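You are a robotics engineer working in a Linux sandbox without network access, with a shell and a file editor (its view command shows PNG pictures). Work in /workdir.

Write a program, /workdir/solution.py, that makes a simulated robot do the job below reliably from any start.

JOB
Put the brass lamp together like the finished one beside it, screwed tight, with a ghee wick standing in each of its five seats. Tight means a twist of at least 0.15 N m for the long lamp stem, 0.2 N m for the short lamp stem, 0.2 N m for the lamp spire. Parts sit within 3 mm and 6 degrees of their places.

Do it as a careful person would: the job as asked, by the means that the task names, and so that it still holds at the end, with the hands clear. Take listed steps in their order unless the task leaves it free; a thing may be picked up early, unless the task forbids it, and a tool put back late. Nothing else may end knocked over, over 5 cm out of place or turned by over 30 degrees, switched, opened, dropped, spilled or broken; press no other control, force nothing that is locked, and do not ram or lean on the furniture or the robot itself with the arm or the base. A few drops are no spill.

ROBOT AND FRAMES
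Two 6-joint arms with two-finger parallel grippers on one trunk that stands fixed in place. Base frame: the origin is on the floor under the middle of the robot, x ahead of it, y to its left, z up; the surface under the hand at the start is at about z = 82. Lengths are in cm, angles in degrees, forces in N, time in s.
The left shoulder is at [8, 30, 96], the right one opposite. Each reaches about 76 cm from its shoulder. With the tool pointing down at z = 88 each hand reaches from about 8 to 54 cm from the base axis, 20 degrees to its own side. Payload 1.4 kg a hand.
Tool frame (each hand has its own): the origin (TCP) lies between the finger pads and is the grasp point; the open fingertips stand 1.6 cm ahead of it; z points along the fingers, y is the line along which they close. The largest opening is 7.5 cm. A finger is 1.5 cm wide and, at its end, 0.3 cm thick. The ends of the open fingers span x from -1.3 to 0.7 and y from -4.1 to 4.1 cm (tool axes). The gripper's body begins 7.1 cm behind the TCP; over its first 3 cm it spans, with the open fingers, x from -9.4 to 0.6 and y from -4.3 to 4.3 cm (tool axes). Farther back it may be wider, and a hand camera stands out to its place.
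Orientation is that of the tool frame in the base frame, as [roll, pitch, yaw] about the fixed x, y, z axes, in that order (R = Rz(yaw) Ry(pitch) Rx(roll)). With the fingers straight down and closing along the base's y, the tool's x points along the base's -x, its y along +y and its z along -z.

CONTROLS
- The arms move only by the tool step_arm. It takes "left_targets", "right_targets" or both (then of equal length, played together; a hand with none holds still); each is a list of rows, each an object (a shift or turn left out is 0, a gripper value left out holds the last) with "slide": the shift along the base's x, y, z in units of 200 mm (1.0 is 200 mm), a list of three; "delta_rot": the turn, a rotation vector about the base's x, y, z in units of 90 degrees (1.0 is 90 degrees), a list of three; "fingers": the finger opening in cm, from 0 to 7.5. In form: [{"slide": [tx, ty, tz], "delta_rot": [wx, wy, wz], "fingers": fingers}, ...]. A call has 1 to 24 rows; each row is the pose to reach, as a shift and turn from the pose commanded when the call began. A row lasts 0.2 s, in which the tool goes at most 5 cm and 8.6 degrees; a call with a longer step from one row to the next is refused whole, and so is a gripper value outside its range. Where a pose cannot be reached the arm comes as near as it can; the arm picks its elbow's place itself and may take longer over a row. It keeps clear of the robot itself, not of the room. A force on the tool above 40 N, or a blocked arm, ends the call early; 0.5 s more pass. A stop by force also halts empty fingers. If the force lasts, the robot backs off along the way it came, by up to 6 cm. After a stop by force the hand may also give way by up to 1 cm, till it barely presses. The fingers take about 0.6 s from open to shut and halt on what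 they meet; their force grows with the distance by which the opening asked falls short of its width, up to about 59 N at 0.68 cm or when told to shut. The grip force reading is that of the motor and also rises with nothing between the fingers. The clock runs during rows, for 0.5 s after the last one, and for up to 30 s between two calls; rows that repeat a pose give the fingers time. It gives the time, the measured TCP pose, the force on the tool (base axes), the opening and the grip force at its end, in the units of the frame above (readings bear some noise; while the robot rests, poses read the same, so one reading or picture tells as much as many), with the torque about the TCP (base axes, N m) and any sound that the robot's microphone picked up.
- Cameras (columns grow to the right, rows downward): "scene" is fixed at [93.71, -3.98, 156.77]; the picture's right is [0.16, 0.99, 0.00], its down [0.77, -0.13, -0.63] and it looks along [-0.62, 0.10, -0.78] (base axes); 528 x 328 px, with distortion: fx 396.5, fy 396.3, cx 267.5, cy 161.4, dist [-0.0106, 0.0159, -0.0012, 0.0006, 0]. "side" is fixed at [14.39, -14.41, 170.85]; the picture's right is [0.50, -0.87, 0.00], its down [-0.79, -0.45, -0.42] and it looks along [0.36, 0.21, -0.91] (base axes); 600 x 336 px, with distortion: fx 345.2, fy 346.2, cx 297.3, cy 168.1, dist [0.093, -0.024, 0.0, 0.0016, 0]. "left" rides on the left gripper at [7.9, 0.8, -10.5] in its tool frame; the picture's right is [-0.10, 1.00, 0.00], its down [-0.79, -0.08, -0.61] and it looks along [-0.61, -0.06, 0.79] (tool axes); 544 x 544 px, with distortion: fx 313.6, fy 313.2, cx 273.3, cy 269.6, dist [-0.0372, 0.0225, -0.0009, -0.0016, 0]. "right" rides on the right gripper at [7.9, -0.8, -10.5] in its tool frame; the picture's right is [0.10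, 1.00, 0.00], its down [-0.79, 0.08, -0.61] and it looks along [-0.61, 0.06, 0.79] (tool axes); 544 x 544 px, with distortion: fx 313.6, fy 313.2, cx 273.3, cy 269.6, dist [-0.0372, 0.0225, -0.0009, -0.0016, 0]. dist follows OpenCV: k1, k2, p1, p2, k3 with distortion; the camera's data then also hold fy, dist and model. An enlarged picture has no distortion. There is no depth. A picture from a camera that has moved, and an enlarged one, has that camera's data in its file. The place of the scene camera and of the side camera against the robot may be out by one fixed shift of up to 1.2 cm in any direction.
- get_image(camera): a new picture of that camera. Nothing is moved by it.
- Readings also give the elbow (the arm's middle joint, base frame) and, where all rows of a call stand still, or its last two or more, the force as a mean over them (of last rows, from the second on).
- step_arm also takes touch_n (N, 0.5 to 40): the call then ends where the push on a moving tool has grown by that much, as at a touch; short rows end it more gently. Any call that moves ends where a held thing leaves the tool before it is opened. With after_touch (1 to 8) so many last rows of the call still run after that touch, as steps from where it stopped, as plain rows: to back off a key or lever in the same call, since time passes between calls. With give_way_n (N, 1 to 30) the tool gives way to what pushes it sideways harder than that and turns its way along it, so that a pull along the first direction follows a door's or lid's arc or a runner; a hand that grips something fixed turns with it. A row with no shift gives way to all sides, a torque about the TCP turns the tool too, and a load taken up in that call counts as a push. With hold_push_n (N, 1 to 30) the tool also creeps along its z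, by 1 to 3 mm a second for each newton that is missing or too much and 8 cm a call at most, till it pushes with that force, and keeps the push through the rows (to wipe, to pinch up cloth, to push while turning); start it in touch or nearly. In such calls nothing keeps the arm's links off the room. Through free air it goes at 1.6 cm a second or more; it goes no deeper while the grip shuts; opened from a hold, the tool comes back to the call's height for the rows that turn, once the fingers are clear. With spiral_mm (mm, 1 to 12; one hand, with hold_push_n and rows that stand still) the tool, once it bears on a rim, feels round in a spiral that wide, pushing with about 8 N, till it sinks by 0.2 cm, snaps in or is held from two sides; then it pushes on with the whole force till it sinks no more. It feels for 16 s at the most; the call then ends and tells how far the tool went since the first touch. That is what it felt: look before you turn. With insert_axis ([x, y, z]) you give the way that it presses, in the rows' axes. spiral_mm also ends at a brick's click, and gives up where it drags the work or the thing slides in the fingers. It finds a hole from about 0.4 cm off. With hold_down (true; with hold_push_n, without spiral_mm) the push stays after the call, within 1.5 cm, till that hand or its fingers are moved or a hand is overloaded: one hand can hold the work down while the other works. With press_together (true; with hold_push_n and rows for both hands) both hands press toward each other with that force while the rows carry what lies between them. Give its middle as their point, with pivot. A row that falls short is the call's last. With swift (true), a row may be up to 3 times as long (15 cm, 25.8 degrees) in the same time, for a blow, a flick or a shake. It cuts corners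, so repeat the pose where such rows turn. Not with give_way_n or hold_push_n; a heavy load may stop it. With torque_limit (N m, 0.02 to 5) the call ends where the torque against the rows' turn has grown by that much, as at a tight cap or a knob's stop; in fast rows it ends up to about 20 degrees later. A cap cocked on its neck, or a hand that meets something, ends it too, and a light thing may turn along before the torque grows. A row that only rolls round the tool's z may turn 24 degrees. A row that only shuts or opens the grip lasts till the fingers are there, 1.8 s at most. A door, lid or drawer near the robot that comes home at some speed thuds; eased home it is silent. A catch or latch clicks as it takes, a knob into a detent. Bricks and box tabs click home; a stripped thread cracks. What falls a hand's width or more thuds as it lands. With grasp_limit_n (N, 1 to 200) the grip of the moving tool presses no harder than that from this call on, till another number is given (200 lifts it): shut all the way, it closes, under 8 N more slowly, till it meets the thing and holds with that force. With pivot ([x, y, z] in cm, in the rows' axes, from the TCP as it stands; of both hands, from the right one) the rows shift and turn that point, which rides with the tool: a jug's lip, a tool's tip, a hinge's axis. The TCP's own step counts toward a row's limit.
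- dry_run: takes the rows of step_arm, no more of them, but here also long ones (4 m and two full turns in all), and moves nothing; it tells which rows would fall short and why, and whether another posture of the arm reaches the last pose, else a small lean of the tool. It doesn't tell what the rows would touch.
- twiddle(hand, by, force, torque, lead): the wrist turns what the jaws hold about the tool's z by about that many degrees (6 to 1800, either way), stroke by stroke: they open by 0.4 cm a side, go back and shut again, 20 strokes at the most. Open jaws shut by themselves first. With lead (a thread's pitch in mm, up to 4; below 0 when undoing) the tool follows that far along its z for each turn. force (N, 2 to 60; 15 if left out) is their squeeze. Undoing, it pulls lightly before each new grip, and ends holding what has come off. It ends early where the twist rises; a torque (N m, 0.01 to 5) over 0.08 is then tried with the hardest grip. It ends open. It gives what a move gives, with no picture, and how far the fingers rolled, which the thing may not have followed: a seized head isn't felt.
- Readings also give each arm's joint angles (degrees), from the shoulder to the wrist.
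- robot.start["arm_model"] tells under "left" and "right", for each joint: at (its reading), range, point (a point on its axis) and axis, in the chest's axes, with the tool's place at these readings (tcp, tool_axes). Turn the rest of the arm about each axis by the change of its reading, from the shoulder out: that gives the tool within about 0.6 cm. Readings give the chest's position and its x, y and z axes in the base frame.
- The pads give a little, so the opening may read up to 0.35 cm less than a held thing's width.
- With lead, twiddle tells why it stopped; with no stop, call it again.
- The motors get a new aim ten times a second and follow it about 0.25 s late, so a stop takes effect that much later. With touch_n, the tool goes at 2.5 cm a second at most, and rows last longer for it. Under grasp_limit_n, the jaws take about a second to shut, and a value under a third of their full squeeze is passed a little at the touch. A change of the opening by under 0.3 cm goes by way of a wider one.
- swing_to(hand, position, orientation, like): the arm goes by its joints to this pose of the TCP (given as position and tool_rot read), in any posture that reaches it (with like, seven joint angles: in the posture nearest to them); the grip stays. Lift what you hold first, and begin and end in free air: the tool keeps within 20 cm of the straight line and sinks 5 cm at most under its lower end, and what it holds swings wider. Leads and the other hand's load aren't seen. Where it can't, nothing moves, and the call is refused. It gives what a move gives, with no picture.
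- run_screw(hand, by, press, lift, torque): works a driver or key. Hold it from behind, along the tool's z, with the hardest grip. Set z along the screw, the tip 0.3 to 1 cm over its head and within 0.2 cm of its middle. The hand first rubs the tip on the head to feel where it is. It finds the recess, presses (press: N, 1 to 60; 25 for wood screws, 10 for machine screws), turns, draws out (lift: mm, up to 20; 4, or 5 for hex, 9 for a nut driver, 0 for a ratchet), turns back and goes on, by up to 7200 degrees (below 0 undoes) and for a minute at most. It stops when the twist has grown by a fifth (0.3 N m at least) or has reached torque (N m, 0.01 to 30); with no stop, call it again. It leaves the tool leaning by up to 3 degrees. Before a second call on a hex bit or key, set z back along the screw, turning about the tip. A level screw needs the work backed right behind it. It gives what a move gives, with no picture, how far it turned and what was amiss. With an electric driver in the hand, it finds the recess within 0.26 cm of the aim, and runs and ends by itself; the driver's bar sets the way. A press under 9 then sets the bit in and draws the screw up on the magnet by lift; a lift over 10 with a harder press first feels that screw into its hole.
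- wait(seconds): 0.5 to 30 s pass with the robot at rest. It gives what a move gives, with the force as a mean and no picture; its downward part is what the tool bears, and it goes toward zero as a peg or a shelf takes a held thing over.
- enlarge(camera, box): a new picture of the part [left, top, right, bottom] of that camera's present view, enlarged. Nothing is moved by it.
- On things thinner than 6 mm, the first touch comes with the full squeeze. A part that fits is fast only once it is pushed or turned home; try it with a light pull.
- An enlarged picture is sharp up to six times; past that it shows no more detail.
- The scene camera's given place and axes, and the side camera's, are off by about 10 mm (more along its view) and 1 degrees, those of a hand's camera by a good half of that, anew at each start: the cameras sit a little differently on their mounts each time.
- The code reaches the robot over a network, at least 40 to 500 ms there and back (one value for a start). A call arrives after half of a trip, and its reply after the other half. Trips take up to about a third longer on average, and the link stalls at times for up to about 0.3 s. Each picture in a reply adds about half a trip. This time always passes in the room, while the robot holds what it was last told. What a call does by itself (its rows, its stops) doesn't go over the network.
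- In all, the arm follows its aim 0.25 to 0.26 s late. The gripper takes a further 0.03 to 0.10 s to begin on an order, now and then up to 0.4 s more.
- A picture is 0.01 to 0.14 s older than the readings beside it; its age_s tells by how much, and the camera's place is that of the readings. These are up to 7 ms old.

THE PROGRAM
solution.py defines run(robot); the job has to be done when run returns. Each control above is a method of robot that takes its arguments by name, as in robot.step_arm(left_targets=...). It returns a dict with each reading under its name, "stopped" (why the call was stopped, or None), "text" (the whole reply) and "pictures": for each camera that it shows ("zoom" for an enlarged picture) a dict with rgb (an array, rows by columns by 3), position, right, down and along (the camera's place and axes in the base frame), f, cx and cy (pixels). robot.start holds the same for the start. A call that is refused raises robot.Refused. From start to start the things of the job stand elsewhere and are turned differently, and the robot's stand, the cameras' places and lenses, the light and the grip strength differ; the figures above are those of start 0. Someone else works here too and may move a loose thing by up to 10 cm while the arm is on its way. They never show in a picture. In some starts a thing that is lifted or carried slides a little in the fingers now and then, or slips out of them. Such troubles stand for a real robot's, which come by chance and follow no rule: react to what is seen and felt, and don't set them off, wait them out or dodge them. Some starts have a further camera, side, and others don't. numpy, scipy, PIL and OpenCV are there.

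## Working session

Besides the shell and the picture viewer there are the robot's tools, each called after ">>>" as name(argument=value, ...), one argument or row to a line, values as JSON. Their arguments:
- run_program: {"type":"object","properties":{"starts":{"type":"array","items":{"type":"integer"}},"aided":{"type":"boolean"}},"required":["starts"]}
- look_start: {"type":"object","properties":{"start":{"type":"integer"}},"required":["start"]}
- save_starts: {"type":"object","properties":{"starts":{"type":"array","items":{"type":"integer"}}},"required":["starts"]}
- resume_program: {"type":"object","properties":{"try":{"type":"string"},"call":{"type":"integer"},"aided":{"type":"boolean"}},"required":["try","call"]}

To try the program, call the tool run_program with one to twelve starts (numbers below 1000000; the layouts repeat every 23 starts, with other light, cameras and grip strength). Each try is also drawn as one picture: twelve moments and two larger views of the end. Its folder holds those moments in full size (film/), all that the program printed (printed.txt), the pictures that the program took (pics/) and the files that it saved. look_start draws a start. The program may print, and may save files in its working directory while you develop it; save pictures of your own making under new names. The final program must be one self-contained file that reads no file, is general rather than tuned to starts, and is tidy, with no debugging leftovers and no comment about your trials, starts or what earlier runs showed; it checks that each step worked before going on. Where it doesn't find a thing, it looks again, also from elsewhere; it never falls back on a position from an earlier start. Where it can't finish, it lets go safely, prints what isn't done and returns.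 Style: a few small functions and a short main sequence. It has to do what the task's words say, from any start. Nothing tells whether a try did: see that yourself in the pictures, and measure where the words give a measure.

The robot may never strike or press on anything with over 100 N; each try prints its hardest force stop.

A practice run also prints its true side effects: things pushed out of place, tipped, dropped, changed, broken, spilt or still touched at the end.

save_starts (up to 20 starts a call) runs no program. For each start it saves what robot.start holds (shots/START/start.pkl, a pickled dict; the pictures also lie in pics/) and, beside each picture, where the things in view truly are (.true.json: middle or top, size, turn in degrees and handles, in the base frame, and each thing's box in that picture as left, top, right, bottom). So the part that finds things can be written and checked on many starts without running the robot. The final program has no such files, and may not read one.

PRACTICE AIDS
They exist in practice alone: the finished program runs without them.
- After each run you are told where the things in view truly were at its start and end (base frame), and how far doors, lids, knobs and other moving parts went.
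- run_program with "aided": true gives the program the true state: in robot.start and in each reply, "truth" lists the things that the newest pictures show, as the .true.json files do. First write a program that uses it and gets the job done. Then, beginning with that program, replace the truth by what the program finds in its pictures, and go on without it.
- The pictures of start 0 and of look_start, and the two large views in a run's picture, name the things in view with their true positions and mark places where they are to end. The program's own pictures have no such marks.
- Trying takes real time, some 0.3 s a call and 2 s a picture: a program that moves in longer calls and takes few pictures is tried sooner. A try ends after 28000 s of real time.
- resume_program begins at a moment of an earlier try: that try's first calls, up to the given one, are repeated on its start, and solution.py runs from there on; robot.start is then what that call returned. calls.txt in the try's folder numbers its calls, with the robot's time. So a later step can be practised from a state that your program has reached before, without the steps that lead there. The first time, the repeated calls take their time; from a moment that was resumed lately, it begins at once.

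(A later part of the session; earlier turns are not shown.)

```bash
cd /workdir/dev && wc -l src/*.py dbg*.py && cat src/a_*.py src/b_*.py
```

```text
  242 src/a_geometry.py
   54 src/b_parts.py
  189 src/c_vision.py
  160 src/d_arm.py
  174 src/e_scene.py
  189 src/f_find.py
  137 src/g_plan.py
  185 src/h_work.py
   76 dbg.py
   55 dbg2.py
 1461 total
import collections
import copy
import functools
import itertools

import cv2
import numpy as np
from scipy.optimize import least_squares
from scipy.spatial import ConvexHull, cKDTree
from scipy.spatial.transform import Rotation

UP = np.array([0.0, 0.0, 1.0])


class Trouble(Exception):
    """A step did not work."""


# ---------------------------------------------------------------- geometry (cm, degrees)

def norm(v):
    return np.sqrt(dot(v, v))


def unit(v):
    return v / np.maximum(norm(v), 1e-9)[..., None]


def dot(a, b):
    return np.einsum("...i,...i->...", a, b)


def turn(vector):
    return Rotation.from_rotvec(vector, degrees=True).as_matrix()


def turn_vector(matrix):
    return Rotation.from_matrix(matrix).as_rotvec(degrees=True)


def turn_between(a, b):
    """The shortest turn, as a vector, that takes direction a to direction b."""
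    axis = np.cross(a, b)
    return unit(axis) * np.degrees(np.arctan2(norm(axis), a @ b))


def bearing(v):
    return np.degrees(np.arctan2(v[1], v[0]))


def pose(place=(0, 0, 0), axes=np.eye(3)):
    T = np.eye(4)
    T[:3, :3], T[:3, 3] = axes, place
    return T


def inverse(T):
    return pose(-T[:3, 3] @ T[:3, :3], T[:3, :3].T)


def outer(T, points):
    return np.asarray(points, float) @ T[:3, :3].T + T[:3, 3]


def inner(T, points):
    return (points - T[:3, 3]) @ T[:3, :3]


def moved(T, shift=(0, 0, 0), by=(0, 0, 0), about=None):
    """Pose T turned about a point (its own origin by default), then shifted."""
    about = T[:3, 3] if about is None else about
    R = turn(by)
    return pose(about + R @ (T[:3, 3] - about) + shift, R @ T[:3, :3])


def difference(goal, T):
    return goal[:3, 3] - T[:3, 3], turn_vector(goal[:3, :3] @ T[:3, :3].T)


def ring(r, z, angles):
    return np.stack(np.broadcast_arrays(r * np.cos(angles), r * np.sin(angles), z), -1)


def joined(rows):
    return tuple(np.concatenate(column) for column in zip(*rows))


class Lathe:
    """A turned solid, given by its (radius, height) profile with the material on the left."""

    def __init__(self, *profile):
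        self.profile = np.array(profile, float)
        self.start, self.span = self.profile[:-1], np.diff(self.profile, axis=0)
        self.normal = unit(self.span[:, ::-1] * [1, -1])
        counts = np.ceil(norm(self.span) / 0.16).astype(int)
        self.band = np.repeat(np.arange(len(counts)), counts)
        share = np.concatenate([(np.arange(n) + 0.5) / n for n in counts])
        self.flank = self.start[self.band] + share[:, None] * self.span[self.band]
        counts = np.minimum(self.start[:, 0] * 36, 120).astype(int)
        self.corner = np.repeat(np.arange(len(counts)), counts)
        self.angle = np.concatenate([np.linspace(0, 2 * np.pi, n, endpoint=False) for n in counts])
        self.skin = np.vstack([ring(r, z, np.linspace(0, 2 * np.pi, 2 + int(7 * r))) for r, z in
                               [*self.start, *self.flank[::7]]])

    def flank_edges(self, eye):
        (r, z), (nr, nz) = self.flank.T, self.normal[self.band].T
        cosine = (nr * r + nz * (z - eye[2])) / (nr * norm(eye[:2]) + 1e-9)
        seen = np.tile(np.flatnonzero(abs(cosine) < 0.97), 2)
        sign = np.repeat([1, -1], len(seen) // 2)
        angle = np.arctan2(eye[1], eye[0]) + sign * np.arccos(cosine[seen])
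        return ring(r[seen], z[seen], angle), ring(nr[seen], nz[seen], angle), np.ones(len(seen), bool)

    def corner_edges(self, eye):
        points = ring(*self.start[self.corner].T, self.angle)
        before, after = self.normal[self.corner - 1], self.normal[self.corner]
        facing = [dot(ring(*n.T, self.angle), eye - points) > 0 for n in (before, after)]
        convex = before[:, 0] * after[:, 1] > before[:, 1] * after[:, 0]
        rim = (facing[0] != facing[1]) & convex
        seen = rim | (facing[0] & facing[1] & (dot(before, after) < 0.72))
        across = unit(np.cross(ring(1, 0, self.angle + np.pi / 2), eye - points))
        across *= np.where(dot(across, ring(*(before + after).T, self.angle)) < 0, -1, 1)[:, None]
        return points[seen], across[seen], rim[seen]

    def edges(self, eye):
        """Edge points as seen from eye, their outward directions, and which lie on a silhouette."""
        return joined([self.flank_edges(eye), self.corner_edges(eye)])

    def hides(self, points, eye):
        p, d = points, unit(eye - points)
        nr, nz = self.normal.T
        level = dot(self.normal, self.start) - nz * p[:, 2:]
        a = nr ** 2 * (1 - d[:, 2:] ** 2) - (nz * d[:, 2:]) ** 2 + 1e-12
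        b = nr ** 2 * dot(p[:, :2], d[:, :2])[:, None] + level * nz * d[:, 2:]
        c = nr ** 2 * dot(p[:, :2], p[:, :2])[:, None] - level ** 2
        root = np.sqrt(np.maximum(b * b - a * c, 0))
        t = np.stack([-b - root, -b + root]) / a
        hit = p[:, None] + t[..., None] * d[:, None]
        off = np.stack([np.hypot(hit[..., 0], hit[..., 1]), hit[..., 2]], -1) - self.start
        share = dot(off, self.span) / dot(self.span, self.span)
        real = (abs(dot(off, self.normal)) < 1e-3) & (abs(share - 0.5) <= 0.5)
        return (real & (t > 0.12) & (t < norm(eye - points)[:, None])).any((0, 2))


class Block:
    """A convex solid, given by its corners; its edges are not looked for."""

    def __init__(self, corners):
        self.skin = np.array(corners, float)
        self.planes = np.unique(ConvexHull(self.skin).equations.round(5), axis=0)

    def edges(self, eye):
        return np.zeros((0, 3)), np.zeros((0, 3)), np.zeros(0, bool)

    def distance(self, points):
        return (self.planes[:, :3] @ points.T + self.planes[:, 3:]).max(0)

    def hides(self, points, eye):
        height = points @ self.planes[:, :3].T + self.planes[:, 3]
        slope = (eye - points) @ self.planes[:, :3].T + 1e-12
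        enter = np.where(slope < 0, -height / slope, 0).max(1)
        leave = np.where(slope > 0, -height / slope, 1).min(1)
        return np.maximum(enter, 0) < np.minimum(leave, 1)


class Wire:
    """A thin edge through the given points; outward is away from inside, which is yellower if golden."""

    def __init__(self, points, inside, golden=True):
        points = np.array(points, float)
        length = np.r_[0, np.cumsum(norm(np.diff(points, axis=0)))]
        self.skin = np.stack([np.interp(np.arange(0, length[-1], 0.15), length, x) for x in points.T], 1)
        self.along, self.inside, self.golden = np.gradient(self.skin, axis=0), np.array(inside, float), golden

    def edges(self, eye):
        across = unit(np.cross(self.along, eye - self.skin))
        across *= np.sign(dot(across, self.skin - self.inside).sum())
        return self.skin, across, np.full(len(across), self.golden)

    def hides(self, points, eye):
        return np.zeros(len(points), bool)


def box(xs, ys, zs):
    return Block(list(itertools.product(xs, ys, zs)))


class Thing:
    """A rigid thing at pose T, made of (solid, offset) pieces."""

    def __init__(self, kind, T, pieces=None):
        self.kind, self.T, self.pieces = kind, T, pieces or PIECES[kind]

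    @property
    def place(self):
        return self.T[:3, 3]

    @property
    def axis(self):
        return self.T[:3, 2]

    @property
    def tilt(self):
        return np.degrees(np.arctan2(norm(self.axis[:2]), self.axis[2]))

    @property
    def lies(self):
        return self.tilt > 15

    @property
    def is_round(self):
        return all(isinstance(solid, Lathe) for solid, _ in self.pieces)

    def placed(self, T):
        return Thing(self.kind, T, self.pieces)

    def at(self, height):
        return self.place + height * self.axis

    def skin(self):
        return outer(self.T, np.vstack([solid.skin + offset for solid, offset in self.pieces]))

    def edges(self, eye):
        rows = [(offset, *solid.edges(inner(self.T, eye) - offset)) for solid, offset in self.pieces]
        points, across, rim = joined([(p + offset, a, r) for offset, p, a, r in rows])
        return outer(self.T, points), across @ self.T[:3, :3].T, rim

    def hides(self, points, eye):
        points, eye = inner(self.T, points), inner(self.T, eye)
        rays, hidden = unit(points - eye), np.zeros(len(points), bool)
        for solid, offset in self.pieces:
            middle, radius = bounds(solid)
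            toward = middle + offset - eye
            near = ~hidden & (toward @ toward - (rays @ toward) ** 2 < radius ** 2)
            if near.any():
                hidden[near] = solid.hides(points[near] - offset, eye - offset)
        return hidden


@functools.cache
def bounds(solid):
    middle = (solid.skin.min(0) + solid.skin.max(0)) / 2
    return middle, norm(solid.skin - middle).max() + 0.1


# ---------------------------------------------------------------- the parts

COUNTER, BOARD_THICKNESS, BOARD_HALF = 82.0, 0.9, np.array([14.0, 12.5])
ORIGIN = np.zeros(3)
SEATS = ring(4.62, 0.62, np.radians(np.arange(0, 360, 72)))
SPOUT = np.arange(-13, 14.0)
SHAPES = {
    "foot": Lathe((0, 0), (5.58, 0), (5.58, .31), (5.2, .4), (5.1, .83), (3.41, 1.28), (3.27, 1.61),
                  (2.04, 2.1), (1.55, 2.8), (1.68, 2.95), (1.58, 3.14), (.38, 3.14), (.38, 4.15),
                  (.24, 4.4), (0, 4.4)),
    "long stem": Lathe((0, 0), (1.47, 0), (1.47, .3), (1.15, .86), (1.27, 1.23), (1.69, 1.81), (1.81, 2.31),
                       (1.86, 2.84), (1.77, 3.2), (1.28, 4.09), (1.04, 4.78), (.93, 5.63), (1.31, 5.92),
                       (.97, 6.6), (1.4, 6.97), (.37, 6.97), (.37, 9.51), (.24, 9.7), (0, 9.7)),
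    "collar": Lathe((.5, 0), (1.53, 0), (2.55, .33), (2.65, .58), (2.59, 1.11), (1.34, 1.5), (.59, 1.5), (.5, 0)),
    "short stem": Lathe((0, 0), (1.37, 0), (1.37, .31), (1.04, .72), (1.27, 1.45), (1.26, 2.73), (.97, 3.54),
                        (1.17, 4.14), (1.44, 4.46), (1.8, 4.71), (.39, 4.71), (.39, 8.28), (.23, 8.6), (0, 8.6)),
    "dish": Lathe((.43, 0), (4.19, 0), (6.35, .65), (6.92, 1.65), (6.59, 1.65), (6.01, .65), (1.23, .65),
                  (1.23, 2.6), (.43, 2.6), (.43, 0)),
    "spire": Lathe((0, 0), (1.24, 0), (1.24, .32), (.88, .69), (1.36, 1.45), (1.52, 2.04), (1.52, 2.88),
                   (1.35, 3.27), (.83, 4.08), (.57, 4.58), (.73, 5.05), (.65, 5.3), (.39, 5.8), (.09, 7), (0, 7)),
    "wick": Lathe((0, 0), (1.07, 0), (1.07, 1.32), (.39, 1.97), (.3, 1.97), (.1, 3.3), (0, 3.3)),
    "seat": Lathe((1.46, 0), (1.36, .33), (1.27, 0), (1.46, 0)),
}
PIECES = {kind: [(shape, ORIGIN)] for kind, shape in SHAPES.items()}
PIECES["dish"] += [(SHAPES["seat"], seat) for seat in SEATS]
PIECES["dish"] += [(Wire(ring(6.92 + 1.38 * np.exp(-(SPOUT / 6.3) ** 2), 1.68, np.radians(SPOUT + a)), (0, 0, 1.68)),
                    ORIGIN) for a in range(0, 360, 72)]
CORNERS = BOARD_HALF * [(1, 1), (-1, 1), (-1, -1), (1, -1), (1, 1)]
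PIECES["board"] = [(Wire(np.c_[CORNERS, [z] * 5], BOARD_THICKNESS / 2 * UP), ORIGIN) for z in (0, BOARD_THICKNESS)]
PIECES["board"] += [(box(*CORNERS[::2].T, (0, BOARD_THICKNESS)), ORIGIN)]

# Height of each part's underside in the lamp, from the bottom up.
LEVEL = {"foot": 0.0, "long stem": 3.2, "collar": 10.22, "short stem": 11.74, "dish": 16.56, "spire": 19.18}
WICK_PLACES = SEATS + LEVEL["dish"] * UP
# The threaded parts, with the downward push (N) that lets the foot's friction bear their tightening.
PUSH, THREAD_LENGTH = {"long stem": 13, "short stem": 10, "spire": 4}, 0.6
# Where a part is gripped: above its underside and ahead of the TCP; its width there, weight and squeeze (N).
Grip = collections.namedtuple("Grip", "height depth width weight squeeze")
GRIP = {"long stem": Grip(2.6, 0.1, 3.7, 4.0, 200), "collar": Grip(1.1, 0.95, 5.3, 2.0, 200),
        "short stem": Grip(2.15, 0.2, 2.55, 2.0, 200), "dish": Grip(2.05, 0.7, 2.45, 6.5, 200),
        "spire": Grip(2.4, 0.2, 3.05, 2.0, 200), "wick": Grip(1.4, 0.95, 2.15, 0.0, 6)}
# The tilts at which a part can come to rest.
TILTS = {"long stem": (0, 97), "short stem": (0, 84), "spire": (0, 85, 109), "wick": (0, 30, 90, 117)}


def pieces_at(kind, place):
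    return [(solid, offset + place) for solid, offset in PIECES[kind]]


PIECES["lamp"] = PIECES["foot"]
PIECES["finished lamp"] = sum([pieces_at(kind, level * UP) for kind, level in LEVEL.items()]
                              + [pieces_at("wick", place) for place in WICK_PLACES], [])
```

```bash
cd /workdir/dev && cat src/d_*.py src/e_*.py
```

```text
# ---------------------------------------------------------------- the arms

JOINT_LOW, JOINT_HIGH = np.array([-140, -88, 28, -88, -88, -118]), np.array([140, 118, 172, 88, 88, 118])
JOINT_PLACES = [(0, 0, 0), (2, 0, 0), (0, 0, 26.4), (-6, 0, 24.5), (0, 0, 7.4), (0, 0, 0)]
JOINT_AXES = np.array([(0, 0, 1), (0, 1, 0), (0, 1, 0), (0, 1, 0), (-1, 0, 0), (0, 0, 1)])
STIFFNESS = np.radians([80, 80, 80, 11, 11, 11])  # N m a degree
FRICTION_LAG = np.array([0.2, 0.08, 0.6, 0.4, 0.5, 0.35])  # degrees, without load
WRIST_TO_TOOL = np.array([4.4, 0, 16.63])
WIDE_OPEN = 7.5
FINGER_OUTLINE = np.array([(-4.6, 0, -4.1), (-2.1, 0, -0.3), (-0.6, 0, 1.5), (0.52, 0, 1.53), (0.57, 0.27, 1.54),
                           (0.58, 0.75, -1.18), (0.57, 1.42, -2.78), (0.67, 2.22, -4.96), (0.66, 2.51, -6.44)])
# Cross-sections of a finger: z, least x, thickness.
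FINGER_SECTIONS = [(1.6, -0.6, 0.3), (-1.2, -2.7, 0.8), (-5.0, -5.4, 2.25), (-7.1, -9.4, 2.6)]
FINGERS = {side: [(Block([(x, side * y, z) for z, back, thick in pair for x in (back, 0.65) for y in (0, thick)]), ORIGIN)
                  for pair in itertools.pairwise(FINGER_SECTIONS)] for side in (1, -1)}
PALM = [(box((-9.4, 1.3), (-4.8, 4.8), (-10.3, -7.1)), ORIGIN), (box((-7.4, -1.4), (-3, 3), (-20, -10)), ORIGIN)]
LINKS = {1: box((-4, 4), (-4.5, 4.5), (0, 30)), 2: box((-9.5, 0), (-4, 4), (0, 28)), 3: box((-10, 3.5), (-4.5, 4.5), (-3, 11))}


def link_poses(q):
    """The poses of the six links and of the tool, from the shoulder."""
    steps = [pose(place, axes) for place, axes in zip(JOINT_PLACES, turn(JOINT_AXES * q[:, None]))]
    return list(itertools.accumulate([*steps, pose(WRIST_TO_TOOL)], np.matmul))


def solve_joints(T):
    """Joint angles for a tool pose given from the shoulder; out of reach, the elbow comes out straight."""
    wrist, z = outer(T, -WRIST_TO_TOOL), T[:3, 2]
    out = unit(wrist * [1, 1, 0])
    side = np.array([-out[1], out[0], 0])
    hand = np.arctan2(z[2], z @ out)
    r, h = wrist @ out - 2 - 7.4 * np.cos(hand), wrist[2] - 7.4 * np.sin(hand)
    upper = np.arctan2(h, r) + np.arccos(min(1, (r * r + h * h + 60.71) / (52.8 * np.hypot(r, h))))
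    fore = np.arctan2(h - 26.4 * np.sin(upper), r - 26.4 * np.cos(upper)) - np.arctan2(6, 24.5)
    return np.degrees([np.arctan2(out[1], out[0]), np.pi / 2 - upper, upper - fore, fore - hand,
                       np.arcsin(z @ side), np.arctan2(T[:3, 0] @ side, T[:3, 1] @ side)])


def leeway(q):
    return min((q - JOINT_LOW).min(), (JOINT_HIGH - q).min())


def tool_axes(heading, lean):
    """Fingers that point down, leaning by lean toward heading, and close level."""
    return turn(heading * UP) @ turn([0, 180 - lean, 0])


class Arm:
    """One arm, with what the pictures have told of the difference between its readings and the truth."""

    def __init__(self, robot, name):
        self.robot, self.name, self.side = robot, name, 1 if name == "left" else -1
        self.shoulder, self.zeros, self.tip = pose((6, 30 * self.side, 96)), np.zeros(6), np.eye(4)
        self.load = self.hold = None
        self.note(robot.start)
        self.aim, self.miss, self.trim, self.lift = self.q, 0, 0, 0
        self.mount = Camera(inverse(self.T) @ given_pose(robot.start["pictures"][name]))
        lens = [(x, y, z) for x in (-1.4, 1.4) for y in (-1.4, 1.4) for z in (-2.6, 0.2)]
        stalk = [(x, 0.6 * self.side + y, z + dz) for x, z in ((-2, -13), (8, -12)) for y in (-.9, .9) for dz in (-1, 1)]
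        self.housing = [(Block(outer(self.mount.T, lens)), ORIGIN), (Block(stalk), ORIGIN)]

    def note(self, reply):
        axes = Rotation.from_euler("xyz", reply[self.name + "_tool_rot"], degrees=True).as_matrix()
        self.q = solve_joints(pose(np.subtract(reply[self.name + "_position"], (6, 30 * self.side, 96)), axes))
        self.width = reply[self.name + "_width"]
        self.force, self.moment = (np.array(reply[self.name + key]) for key in ("_contact_force", "_moment"))
        if self.load:
            self.load.T = self.T @ self.hold

    @property
    def T(self):
        return self.pose_at(self.q)

    def pose_at(self, q):
        return self.shoulder @ link_poses(q + self.zeros)[-1] @ self.tip

    def joints_for(self, T):
        return solve_joints(inverse(self.shoulder) @ T @ inverse(self.tip)) - self.zeros

    def heading_to(self, point):
        return bearing(point - self.shoulder[:3, 3])

    def links(self, q=None, width=None):
        """The two fingers, the palm, the camera and the arm's links."""
        poses = [self.shoulder @ T for T in link_poses((self.q if q is None else q) + self.zeros)]
        tool, half = poses[-1] @ self.tip, (self.width if width is None else width) / 2
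        return ([Thing("finger", tool @ pose((0, side * half, 0)), FINGERS[side]) for side in FINGERS]
                + [Thing("palm", tool, PALM), Thing("camera", tool, self.housing)]
                + [Thing("link", poses[i], [(LINKS[i], ORIGIN)]) for i in LINKS])

    def calibrate(self, joints, views):
        """Fits the joints' zeros and the shoulder's pose to the hand's views taken at these joint angles."""
        sights = [(q, view.camera.T @ inverse(self.mount.T)) for q, view in zip(joints, views)]
        prior = np.array([0.7, 0.7, 0.7, 4, 4, 4, 2.5, 2.5, 1, 0.6, 0.6, 1.2])

        def misfit(x):
            self.zeros, self.shoulder = x[:6], pose(x[6:9] + (6, 30 * self.side, 96), turn(x[9:]))
            errors = [np.concatenate(difference(T, self.pose_at(q))) / spread(0.1, 0.2, spin=0.2) for q, T in sights]
            return np.concatenate([x / prior, *errors])

        return abs(misfit(least_squares(misfit, np.zeros(12), loss="soft_l1", f_scale=2).x)).max()

    def sag(self, q):
        """By how much the soft joints must be led for the hand to push upward with self.lift newtons."""
        *links, tool = link_poses(q)
        levers = [np.cross(T[:3, :3] @ axis, (tool - T)[:3, 3])[2] for T, axis in zip(links, JOINT_AXES)]
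        return self.lift * np.array(levers) / 100 / STIFFNESS

    def lag(self, q):
        """By how much each joint trails its aim through friction, which grows with its load."""
        return FRICTION_LAG + 0.11 * abs(self.sag(q)) + 0.016 * norm(link_poses(q)[-1][:2, 3]) * np.eye(6)[1]

    def send(self, aims, width=None, **options):
        """Sets the fingers, then plays joint aims, one a row."""
        aims = aims if width is None else [self.aim, *aims]
        for first in range(0, len(aims), 24):
            rows, begin = [], link_poses(self.aim)[-1]
            for self.aim in aims[first:first + 24]:
                shift, by = difference(link_poses(self.aim)[-1], begin)
                rows.append({"slide": (shift / 20).round(6).tolist(), "delta_rot": (by / 90).round(6).tolist()})
            if width is not None:
                rows[0]["fingers"] = float(np.clip(width, 0, WIDE_OPEN))
            reply = self.robot.step_arm(**{self.name + "_targets": rows}, **options)
            self.note(reply)
            if reply["stopped"]:
                self.aim, self.miss, self.trim = self.q, 0, 0
                raise Trouble(f"the {self.name} arm was stopped: {reply['stopped']}")

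    def follow(self, path, pace=1.0, rest=0, **options):
        """Goes through joint angles, aiming ahead of friction and load."""
        aims, reached, sense = [self.aim], self.q, np.zeros(6)
        for q in path:
            turns = abs(q - reached) > 0.1
            sense, reached = np.where(turns, np.sign(q - reached), sense), np.where(turns, q, reached)
            aim = reached + self.sag(q) + self.trim + sense * self.lag(q)
            steps = itertools.pairwise(link_poses(between)[-1] for between in np.linspace(aims[-1], aim, 5))
            rate = max(max(norm(shift) / 4, norm(by) / 8) for shift, by in itertools.starmap(difference, steps))
            aims += list(np.linspace(aims[-1], aim, 2 + int(4 * rate / pace))[1:])
        self.send(aims[1:] + aims[-1:] * rest, **options)
        self.miss = reached - self.q

    def glide(self, T, **options):
        """Goes straight to a pose."""
        start, (shift, by) = self.T, difference(T, self.T)
        shares = np.linspace(0, 1, 2 + int(max(norm(shift) / 2, norm(by) / 7.4)))[1:]
        self.follow([self.joints_for(moved(start, s * shift, s * by)) for s in shares], **options)

    def settle(self, T, within=0.15, point=ORIGIN):
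        """Corrects the free hand's pose till this point of the tool is within so much of where T has it."""
        for attempt in range(12):
            if norm((outer(T, point) - outer(self.T, point)) / within) < 1 + attempt / 10 and norm(difference(T, self.T)[1]) < 1.3:
                break
            self.trim = self.trim + self.miss / (2 + attempt / 2)
            self.glide(T, pace=0.5)

    def dip(self, depth):
        """Lowers the hand from the shoulder alone, so that no other joint can swerve it."""
        self.follow([self.q + np.degrees(depth / norm(link_poses(self.q)[-1][:2, 3])) * np.eye(6)[1]], pace=0.12)


# ---------------------------------------------------------------- the scene: looking and moving in it

class Scene:
    def __init__(self, robot):
        self.robot, self.things, self.board = robot, [], Thing("board", pose())
        self.left, self.right = self.arms = Arm(robot, "left"), Arm(robot, "right")
        self.lenses = robot.start["pictures"]
        self.camera = Camera(given_pose(self.lenses["scene"]))
        self.lost = [Thing(kind, pose()) for kind in ["finished lamp", "lamp", *GRIP] + ["wick"] * 4]
        self.zone = None

    @property
    def lamp(self):
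        return self.any("lamp")[0]

    def any(self, kind):
        if not self.all(kind):
            raise Trouble(f"the {kind} was not found")
        return self.all(kind)

    def lose(self, thing):
        self.things.remove(thing)
        self.lost.append(thing)

    def other(self, arm):
        return self.right if arm is self.left else self.left

    def all(self, kind):
        return [thing for thing in self.things if thing.kind == kind]

    def without(self, *things):
        return [thing for thing in self.things if thing not in things]

    def board_distance(self, points):
        """How far outside the board's edge the points lie; negative over the board."""
        return (abs(inner(self.board.T, points)[..., :2]) - BOARD_HALF).max(-1)

    def ground(self, points, margin=0.0):
        return COUNTER + BOARD_THICKNESS * (self.board_distance(points) < margin)

    def links(self, camera=None):
        return [link for arm in self.arms for link in arm.links() if (arm.name, link.kind) != (camera, "camera")]

    def hand_view(self, arm):
        picture, arm.tip = self.robot.get_image(camera=arm.name)["pictures"][arm.name], np.eye(4)
        return View(picture, Camera(arm.T @ arm.mount.T), self.links(arm.name))

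    def enlarged(self, name, frame):
        return self.robot.enlarge(camera=name, box=[round(edge) for edge in frame])["pictures"]["zoom"]

    def mosaic(self):
        """The scene camera's whole view, pieced together from nine enlargements."""
        lens = self.lenses["scene"]
        size = np.array(lens["rgb"].shape[1::-1])
        whole = {key: 3 * lens[key] + (key != "f") for key in ("f", "cx", "cy")}
        whole["rgb"] = cv2.resize(lens["rgb"], None, fx=3, fy=3)
        for corner in itertools.product((0, 0.325, 0.65), repeat=2):
            tile = self.enlarged("scene", np.r_[size * corner, size * corner + size * 0.35])
            scale = whole["f"] / tile["f"]
            shift = [whole[key] - scale * tile[key] for key in ("cx", "cy")]
            cv2.warpAffine(tile["rgb"], np.c_[scale * np.eye(2), shift], (3 * size).tolist(), whole["rgb"],
                           borderMode=cv2.BORDER_TRANSPARENT)
        return View(whole, self.camera, self.links())

    def close_ups(self, point, radius, arm):
        """Enlarged views of a point from the scene camera and from this arm's, where they have it in sight."""
        views = []
        for name, T in (("scene", self.camera.T), (arm.name, arm.T @ arm.mount.T)):
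            lens, (x, y, depth) = self.lenses[name], inner(T, point)
            size = np.array(lens["rgb"].shape[1::-1])
            pixel = np.array([lens["cx"], lens["cy"]]) + lens["f"] * np.array([x, y]) / max(depth, 1)
            half = size * np.clip(lens["f"] * radius / depth / size[1], 1 / 12, 0.5)
            if (abs(pixel - size / 2) < size / 2).all():
                middle = np.clip(pixel, half, size - half)
                views.append(View(self.enlarged(name, np.r_[middle - half, middle + half]), Camera(T), self.links(name)))
        return views


class Room:
    """What an arm must keep clear of: the counter, the other arm and all things but those left out."""

    def __init__(self, scene, arm, *left_out, bed=ORIGIN):
        self.scene, self.arm = scene, arm
        points = np.vstack([thing.skin() for thing in scene.without(arm.load, *left_out) + scene.other(arm).links()])
        self.points = points[(norm(points - bed) > 4) | (points[:, 2] > bed[2] + 0.45)]
        self.tree = cKDTree(self.points)

    def gaps(self, q, width=None):
        """How far the arm and its load are from everything, but for the fingers from the counter; and that."""
        links = self.arm.links(q, width)
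        gap = 6.0
        for link in links:
            near = inner(link.T, self.points[norm(self.points - link.place) < (17 if link.kind == "finger" else 33)])
            gap = min(gap, *(solid.distance(near).min(initial=gap) for solid, _ in link.pieces))
        if self.arm.load:
            load = Thing(self.arm.load.kind, self.arm.pose_at(q) @ self.arm.hold)
            gap = min(gap, self.tree.query(load.skin(), distance_upper_bound=6)[0].min() - 0.3)
        heights = [(skin[:, 2] - self.scene.ground(skin, 0.2)).min() for skin in map(Thing.skin, links[:4])]
        return min(gap, *heights[2:]), min(heights[:2])


def travel(scene, arm, T, width=None):
    """Takes the hand to a pose by the shortest way round the things that is clear."""
    room, ends, arm.trim = Room(scene, arm), (arm.T, T), 0

    def stations(end):
        back = unit((arm.shoulder - end)[:3, 3] * [1, 1, 0])
        shifts = list(itertools.product((0, 5, 11, 17), (0, 8, 16, 24), (0, -9, 9))) @ np.array([UP, back, np.cross(UP, back)])
        own, *more = (arm.joints_for(moved(end, shift)) for shift in shifts)
        return [tuple(own)] + [tuple(q) for q in more if leeway(q) > 2 and gap(tuple(q)) > 1.8]

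    @functools.cache
    def gap(q):
        return min(room.gaps(np.array(q), width))

    @functools.cache
    def is_clear(a, b):
        need = min(1.8, gap(first[0]) - 0.3 if a == first[0] else 9, gap(last[0]) - 0.3 if b == last[0] else 9)
        return all(gap(tuple(q)) >= need for q in np.linspace(a, b, 3 + int(abs(np.subtract(a, b)).max() / 3))[::-1])

    first, last = map(stations, ends)
    ways = [list(dict.fromkeys([first[0], a, b, last[0]])) for a in first for b in last]
    for way in sorted(ways, key=lambda way: norm(np.diff(way, axis=0)).sum()):
        if leeway(np.array(last[0])) > 0 and all(itertools.starmap(is_clear, itertools.pairwise(way))):
            arm.follow(np.array(way[1:] or way), width=width)
            return
    raise Trouble(f"the {arm.name} arm has no clear way")


def reach_pose(arm, direction, distance, height, heading, lean):
    place = arm.shoulder[:3, 3] * [1, 1, 0] + ring(distance, height, np.radians(direction))
    return pose(place, tool_axes(direction + heading, lean))


def park(scene, arm):
    """Draws the hand back to where its camera watches the work."""
    T = reach_pose(arm, -10 * arm.side, 21, 104, -48 * arm.side, 55)
    if norm(difference(T, arm.T)[0]) > 2:
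        travel(scene, arm, T, WIDE_OPEN)


def leave_start(scene, arm):
    """Lifts the hand over the parts, first stepping out from under the finished lamp's dish if need be."""
    room, start = Room(scene, arm), arm.T
    palm = outer(start, (-4, 0, -8))
    away = sum((unit((palm - lamp.place) * [1, 1, 0]) for lamp in scene.all("finished lamp")), ORIGIN)
    for step in range(7):
        if min(room.gaps(arm.joints_for(moved(start, step * away + rise * UP)))[0] for rise in range(0, 10, 2)) > 1.2:
            break
    arm.follow([arm.joints_for(moved(start, step * away + rise * UP)) for rise in (0.3, 4, 8)], pace=0.5)


def look(scene, arm, free, close_to=None):
    """Corrects the poses of the hand and of the free things by a hand's picture, and by close-ups of a point."""
    views = [scene.hand_view(arm)] + ([] if close_to is None else scene.close_ups(close_to, 8, scene.other(arm)))
    marks, eye = scene.without(arm.load) + [scene.board], views[0].camera
    for view in views:
        error = spread(0.15, 0.4, spin=0.4) if view.camera is eye else spread(0.4, 0)
        fit([view], marks, view.camera, error, scene.things)
    if arm.load:
        arm.load.T = eye.T @ inverse(arm.mount.T) @ arm.hold
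    for thing, error in free.items():
        fit(views, [thing], thing, error, scene.things)
    cameras = {view.camera: spread(0.15, 0.4, spin=0.4) if view.camera is eye else spread(0.2, 0.1, spin=0.1) for view in views}
    refine(views, scene.things + [scene.board], cameras | free)
    arm.tip = inverse(arm.T) @ eye.T @ inverse(arm.mount.T)
    if arm.load:
        arm.hold = inverse(arm.T) @ arm.load.T
    for thing in free:
        if match(views, thing, scene.things) < SEEN:
            raise Trouble(f"the {thing.kind} is not where it was expected")
    return views
```

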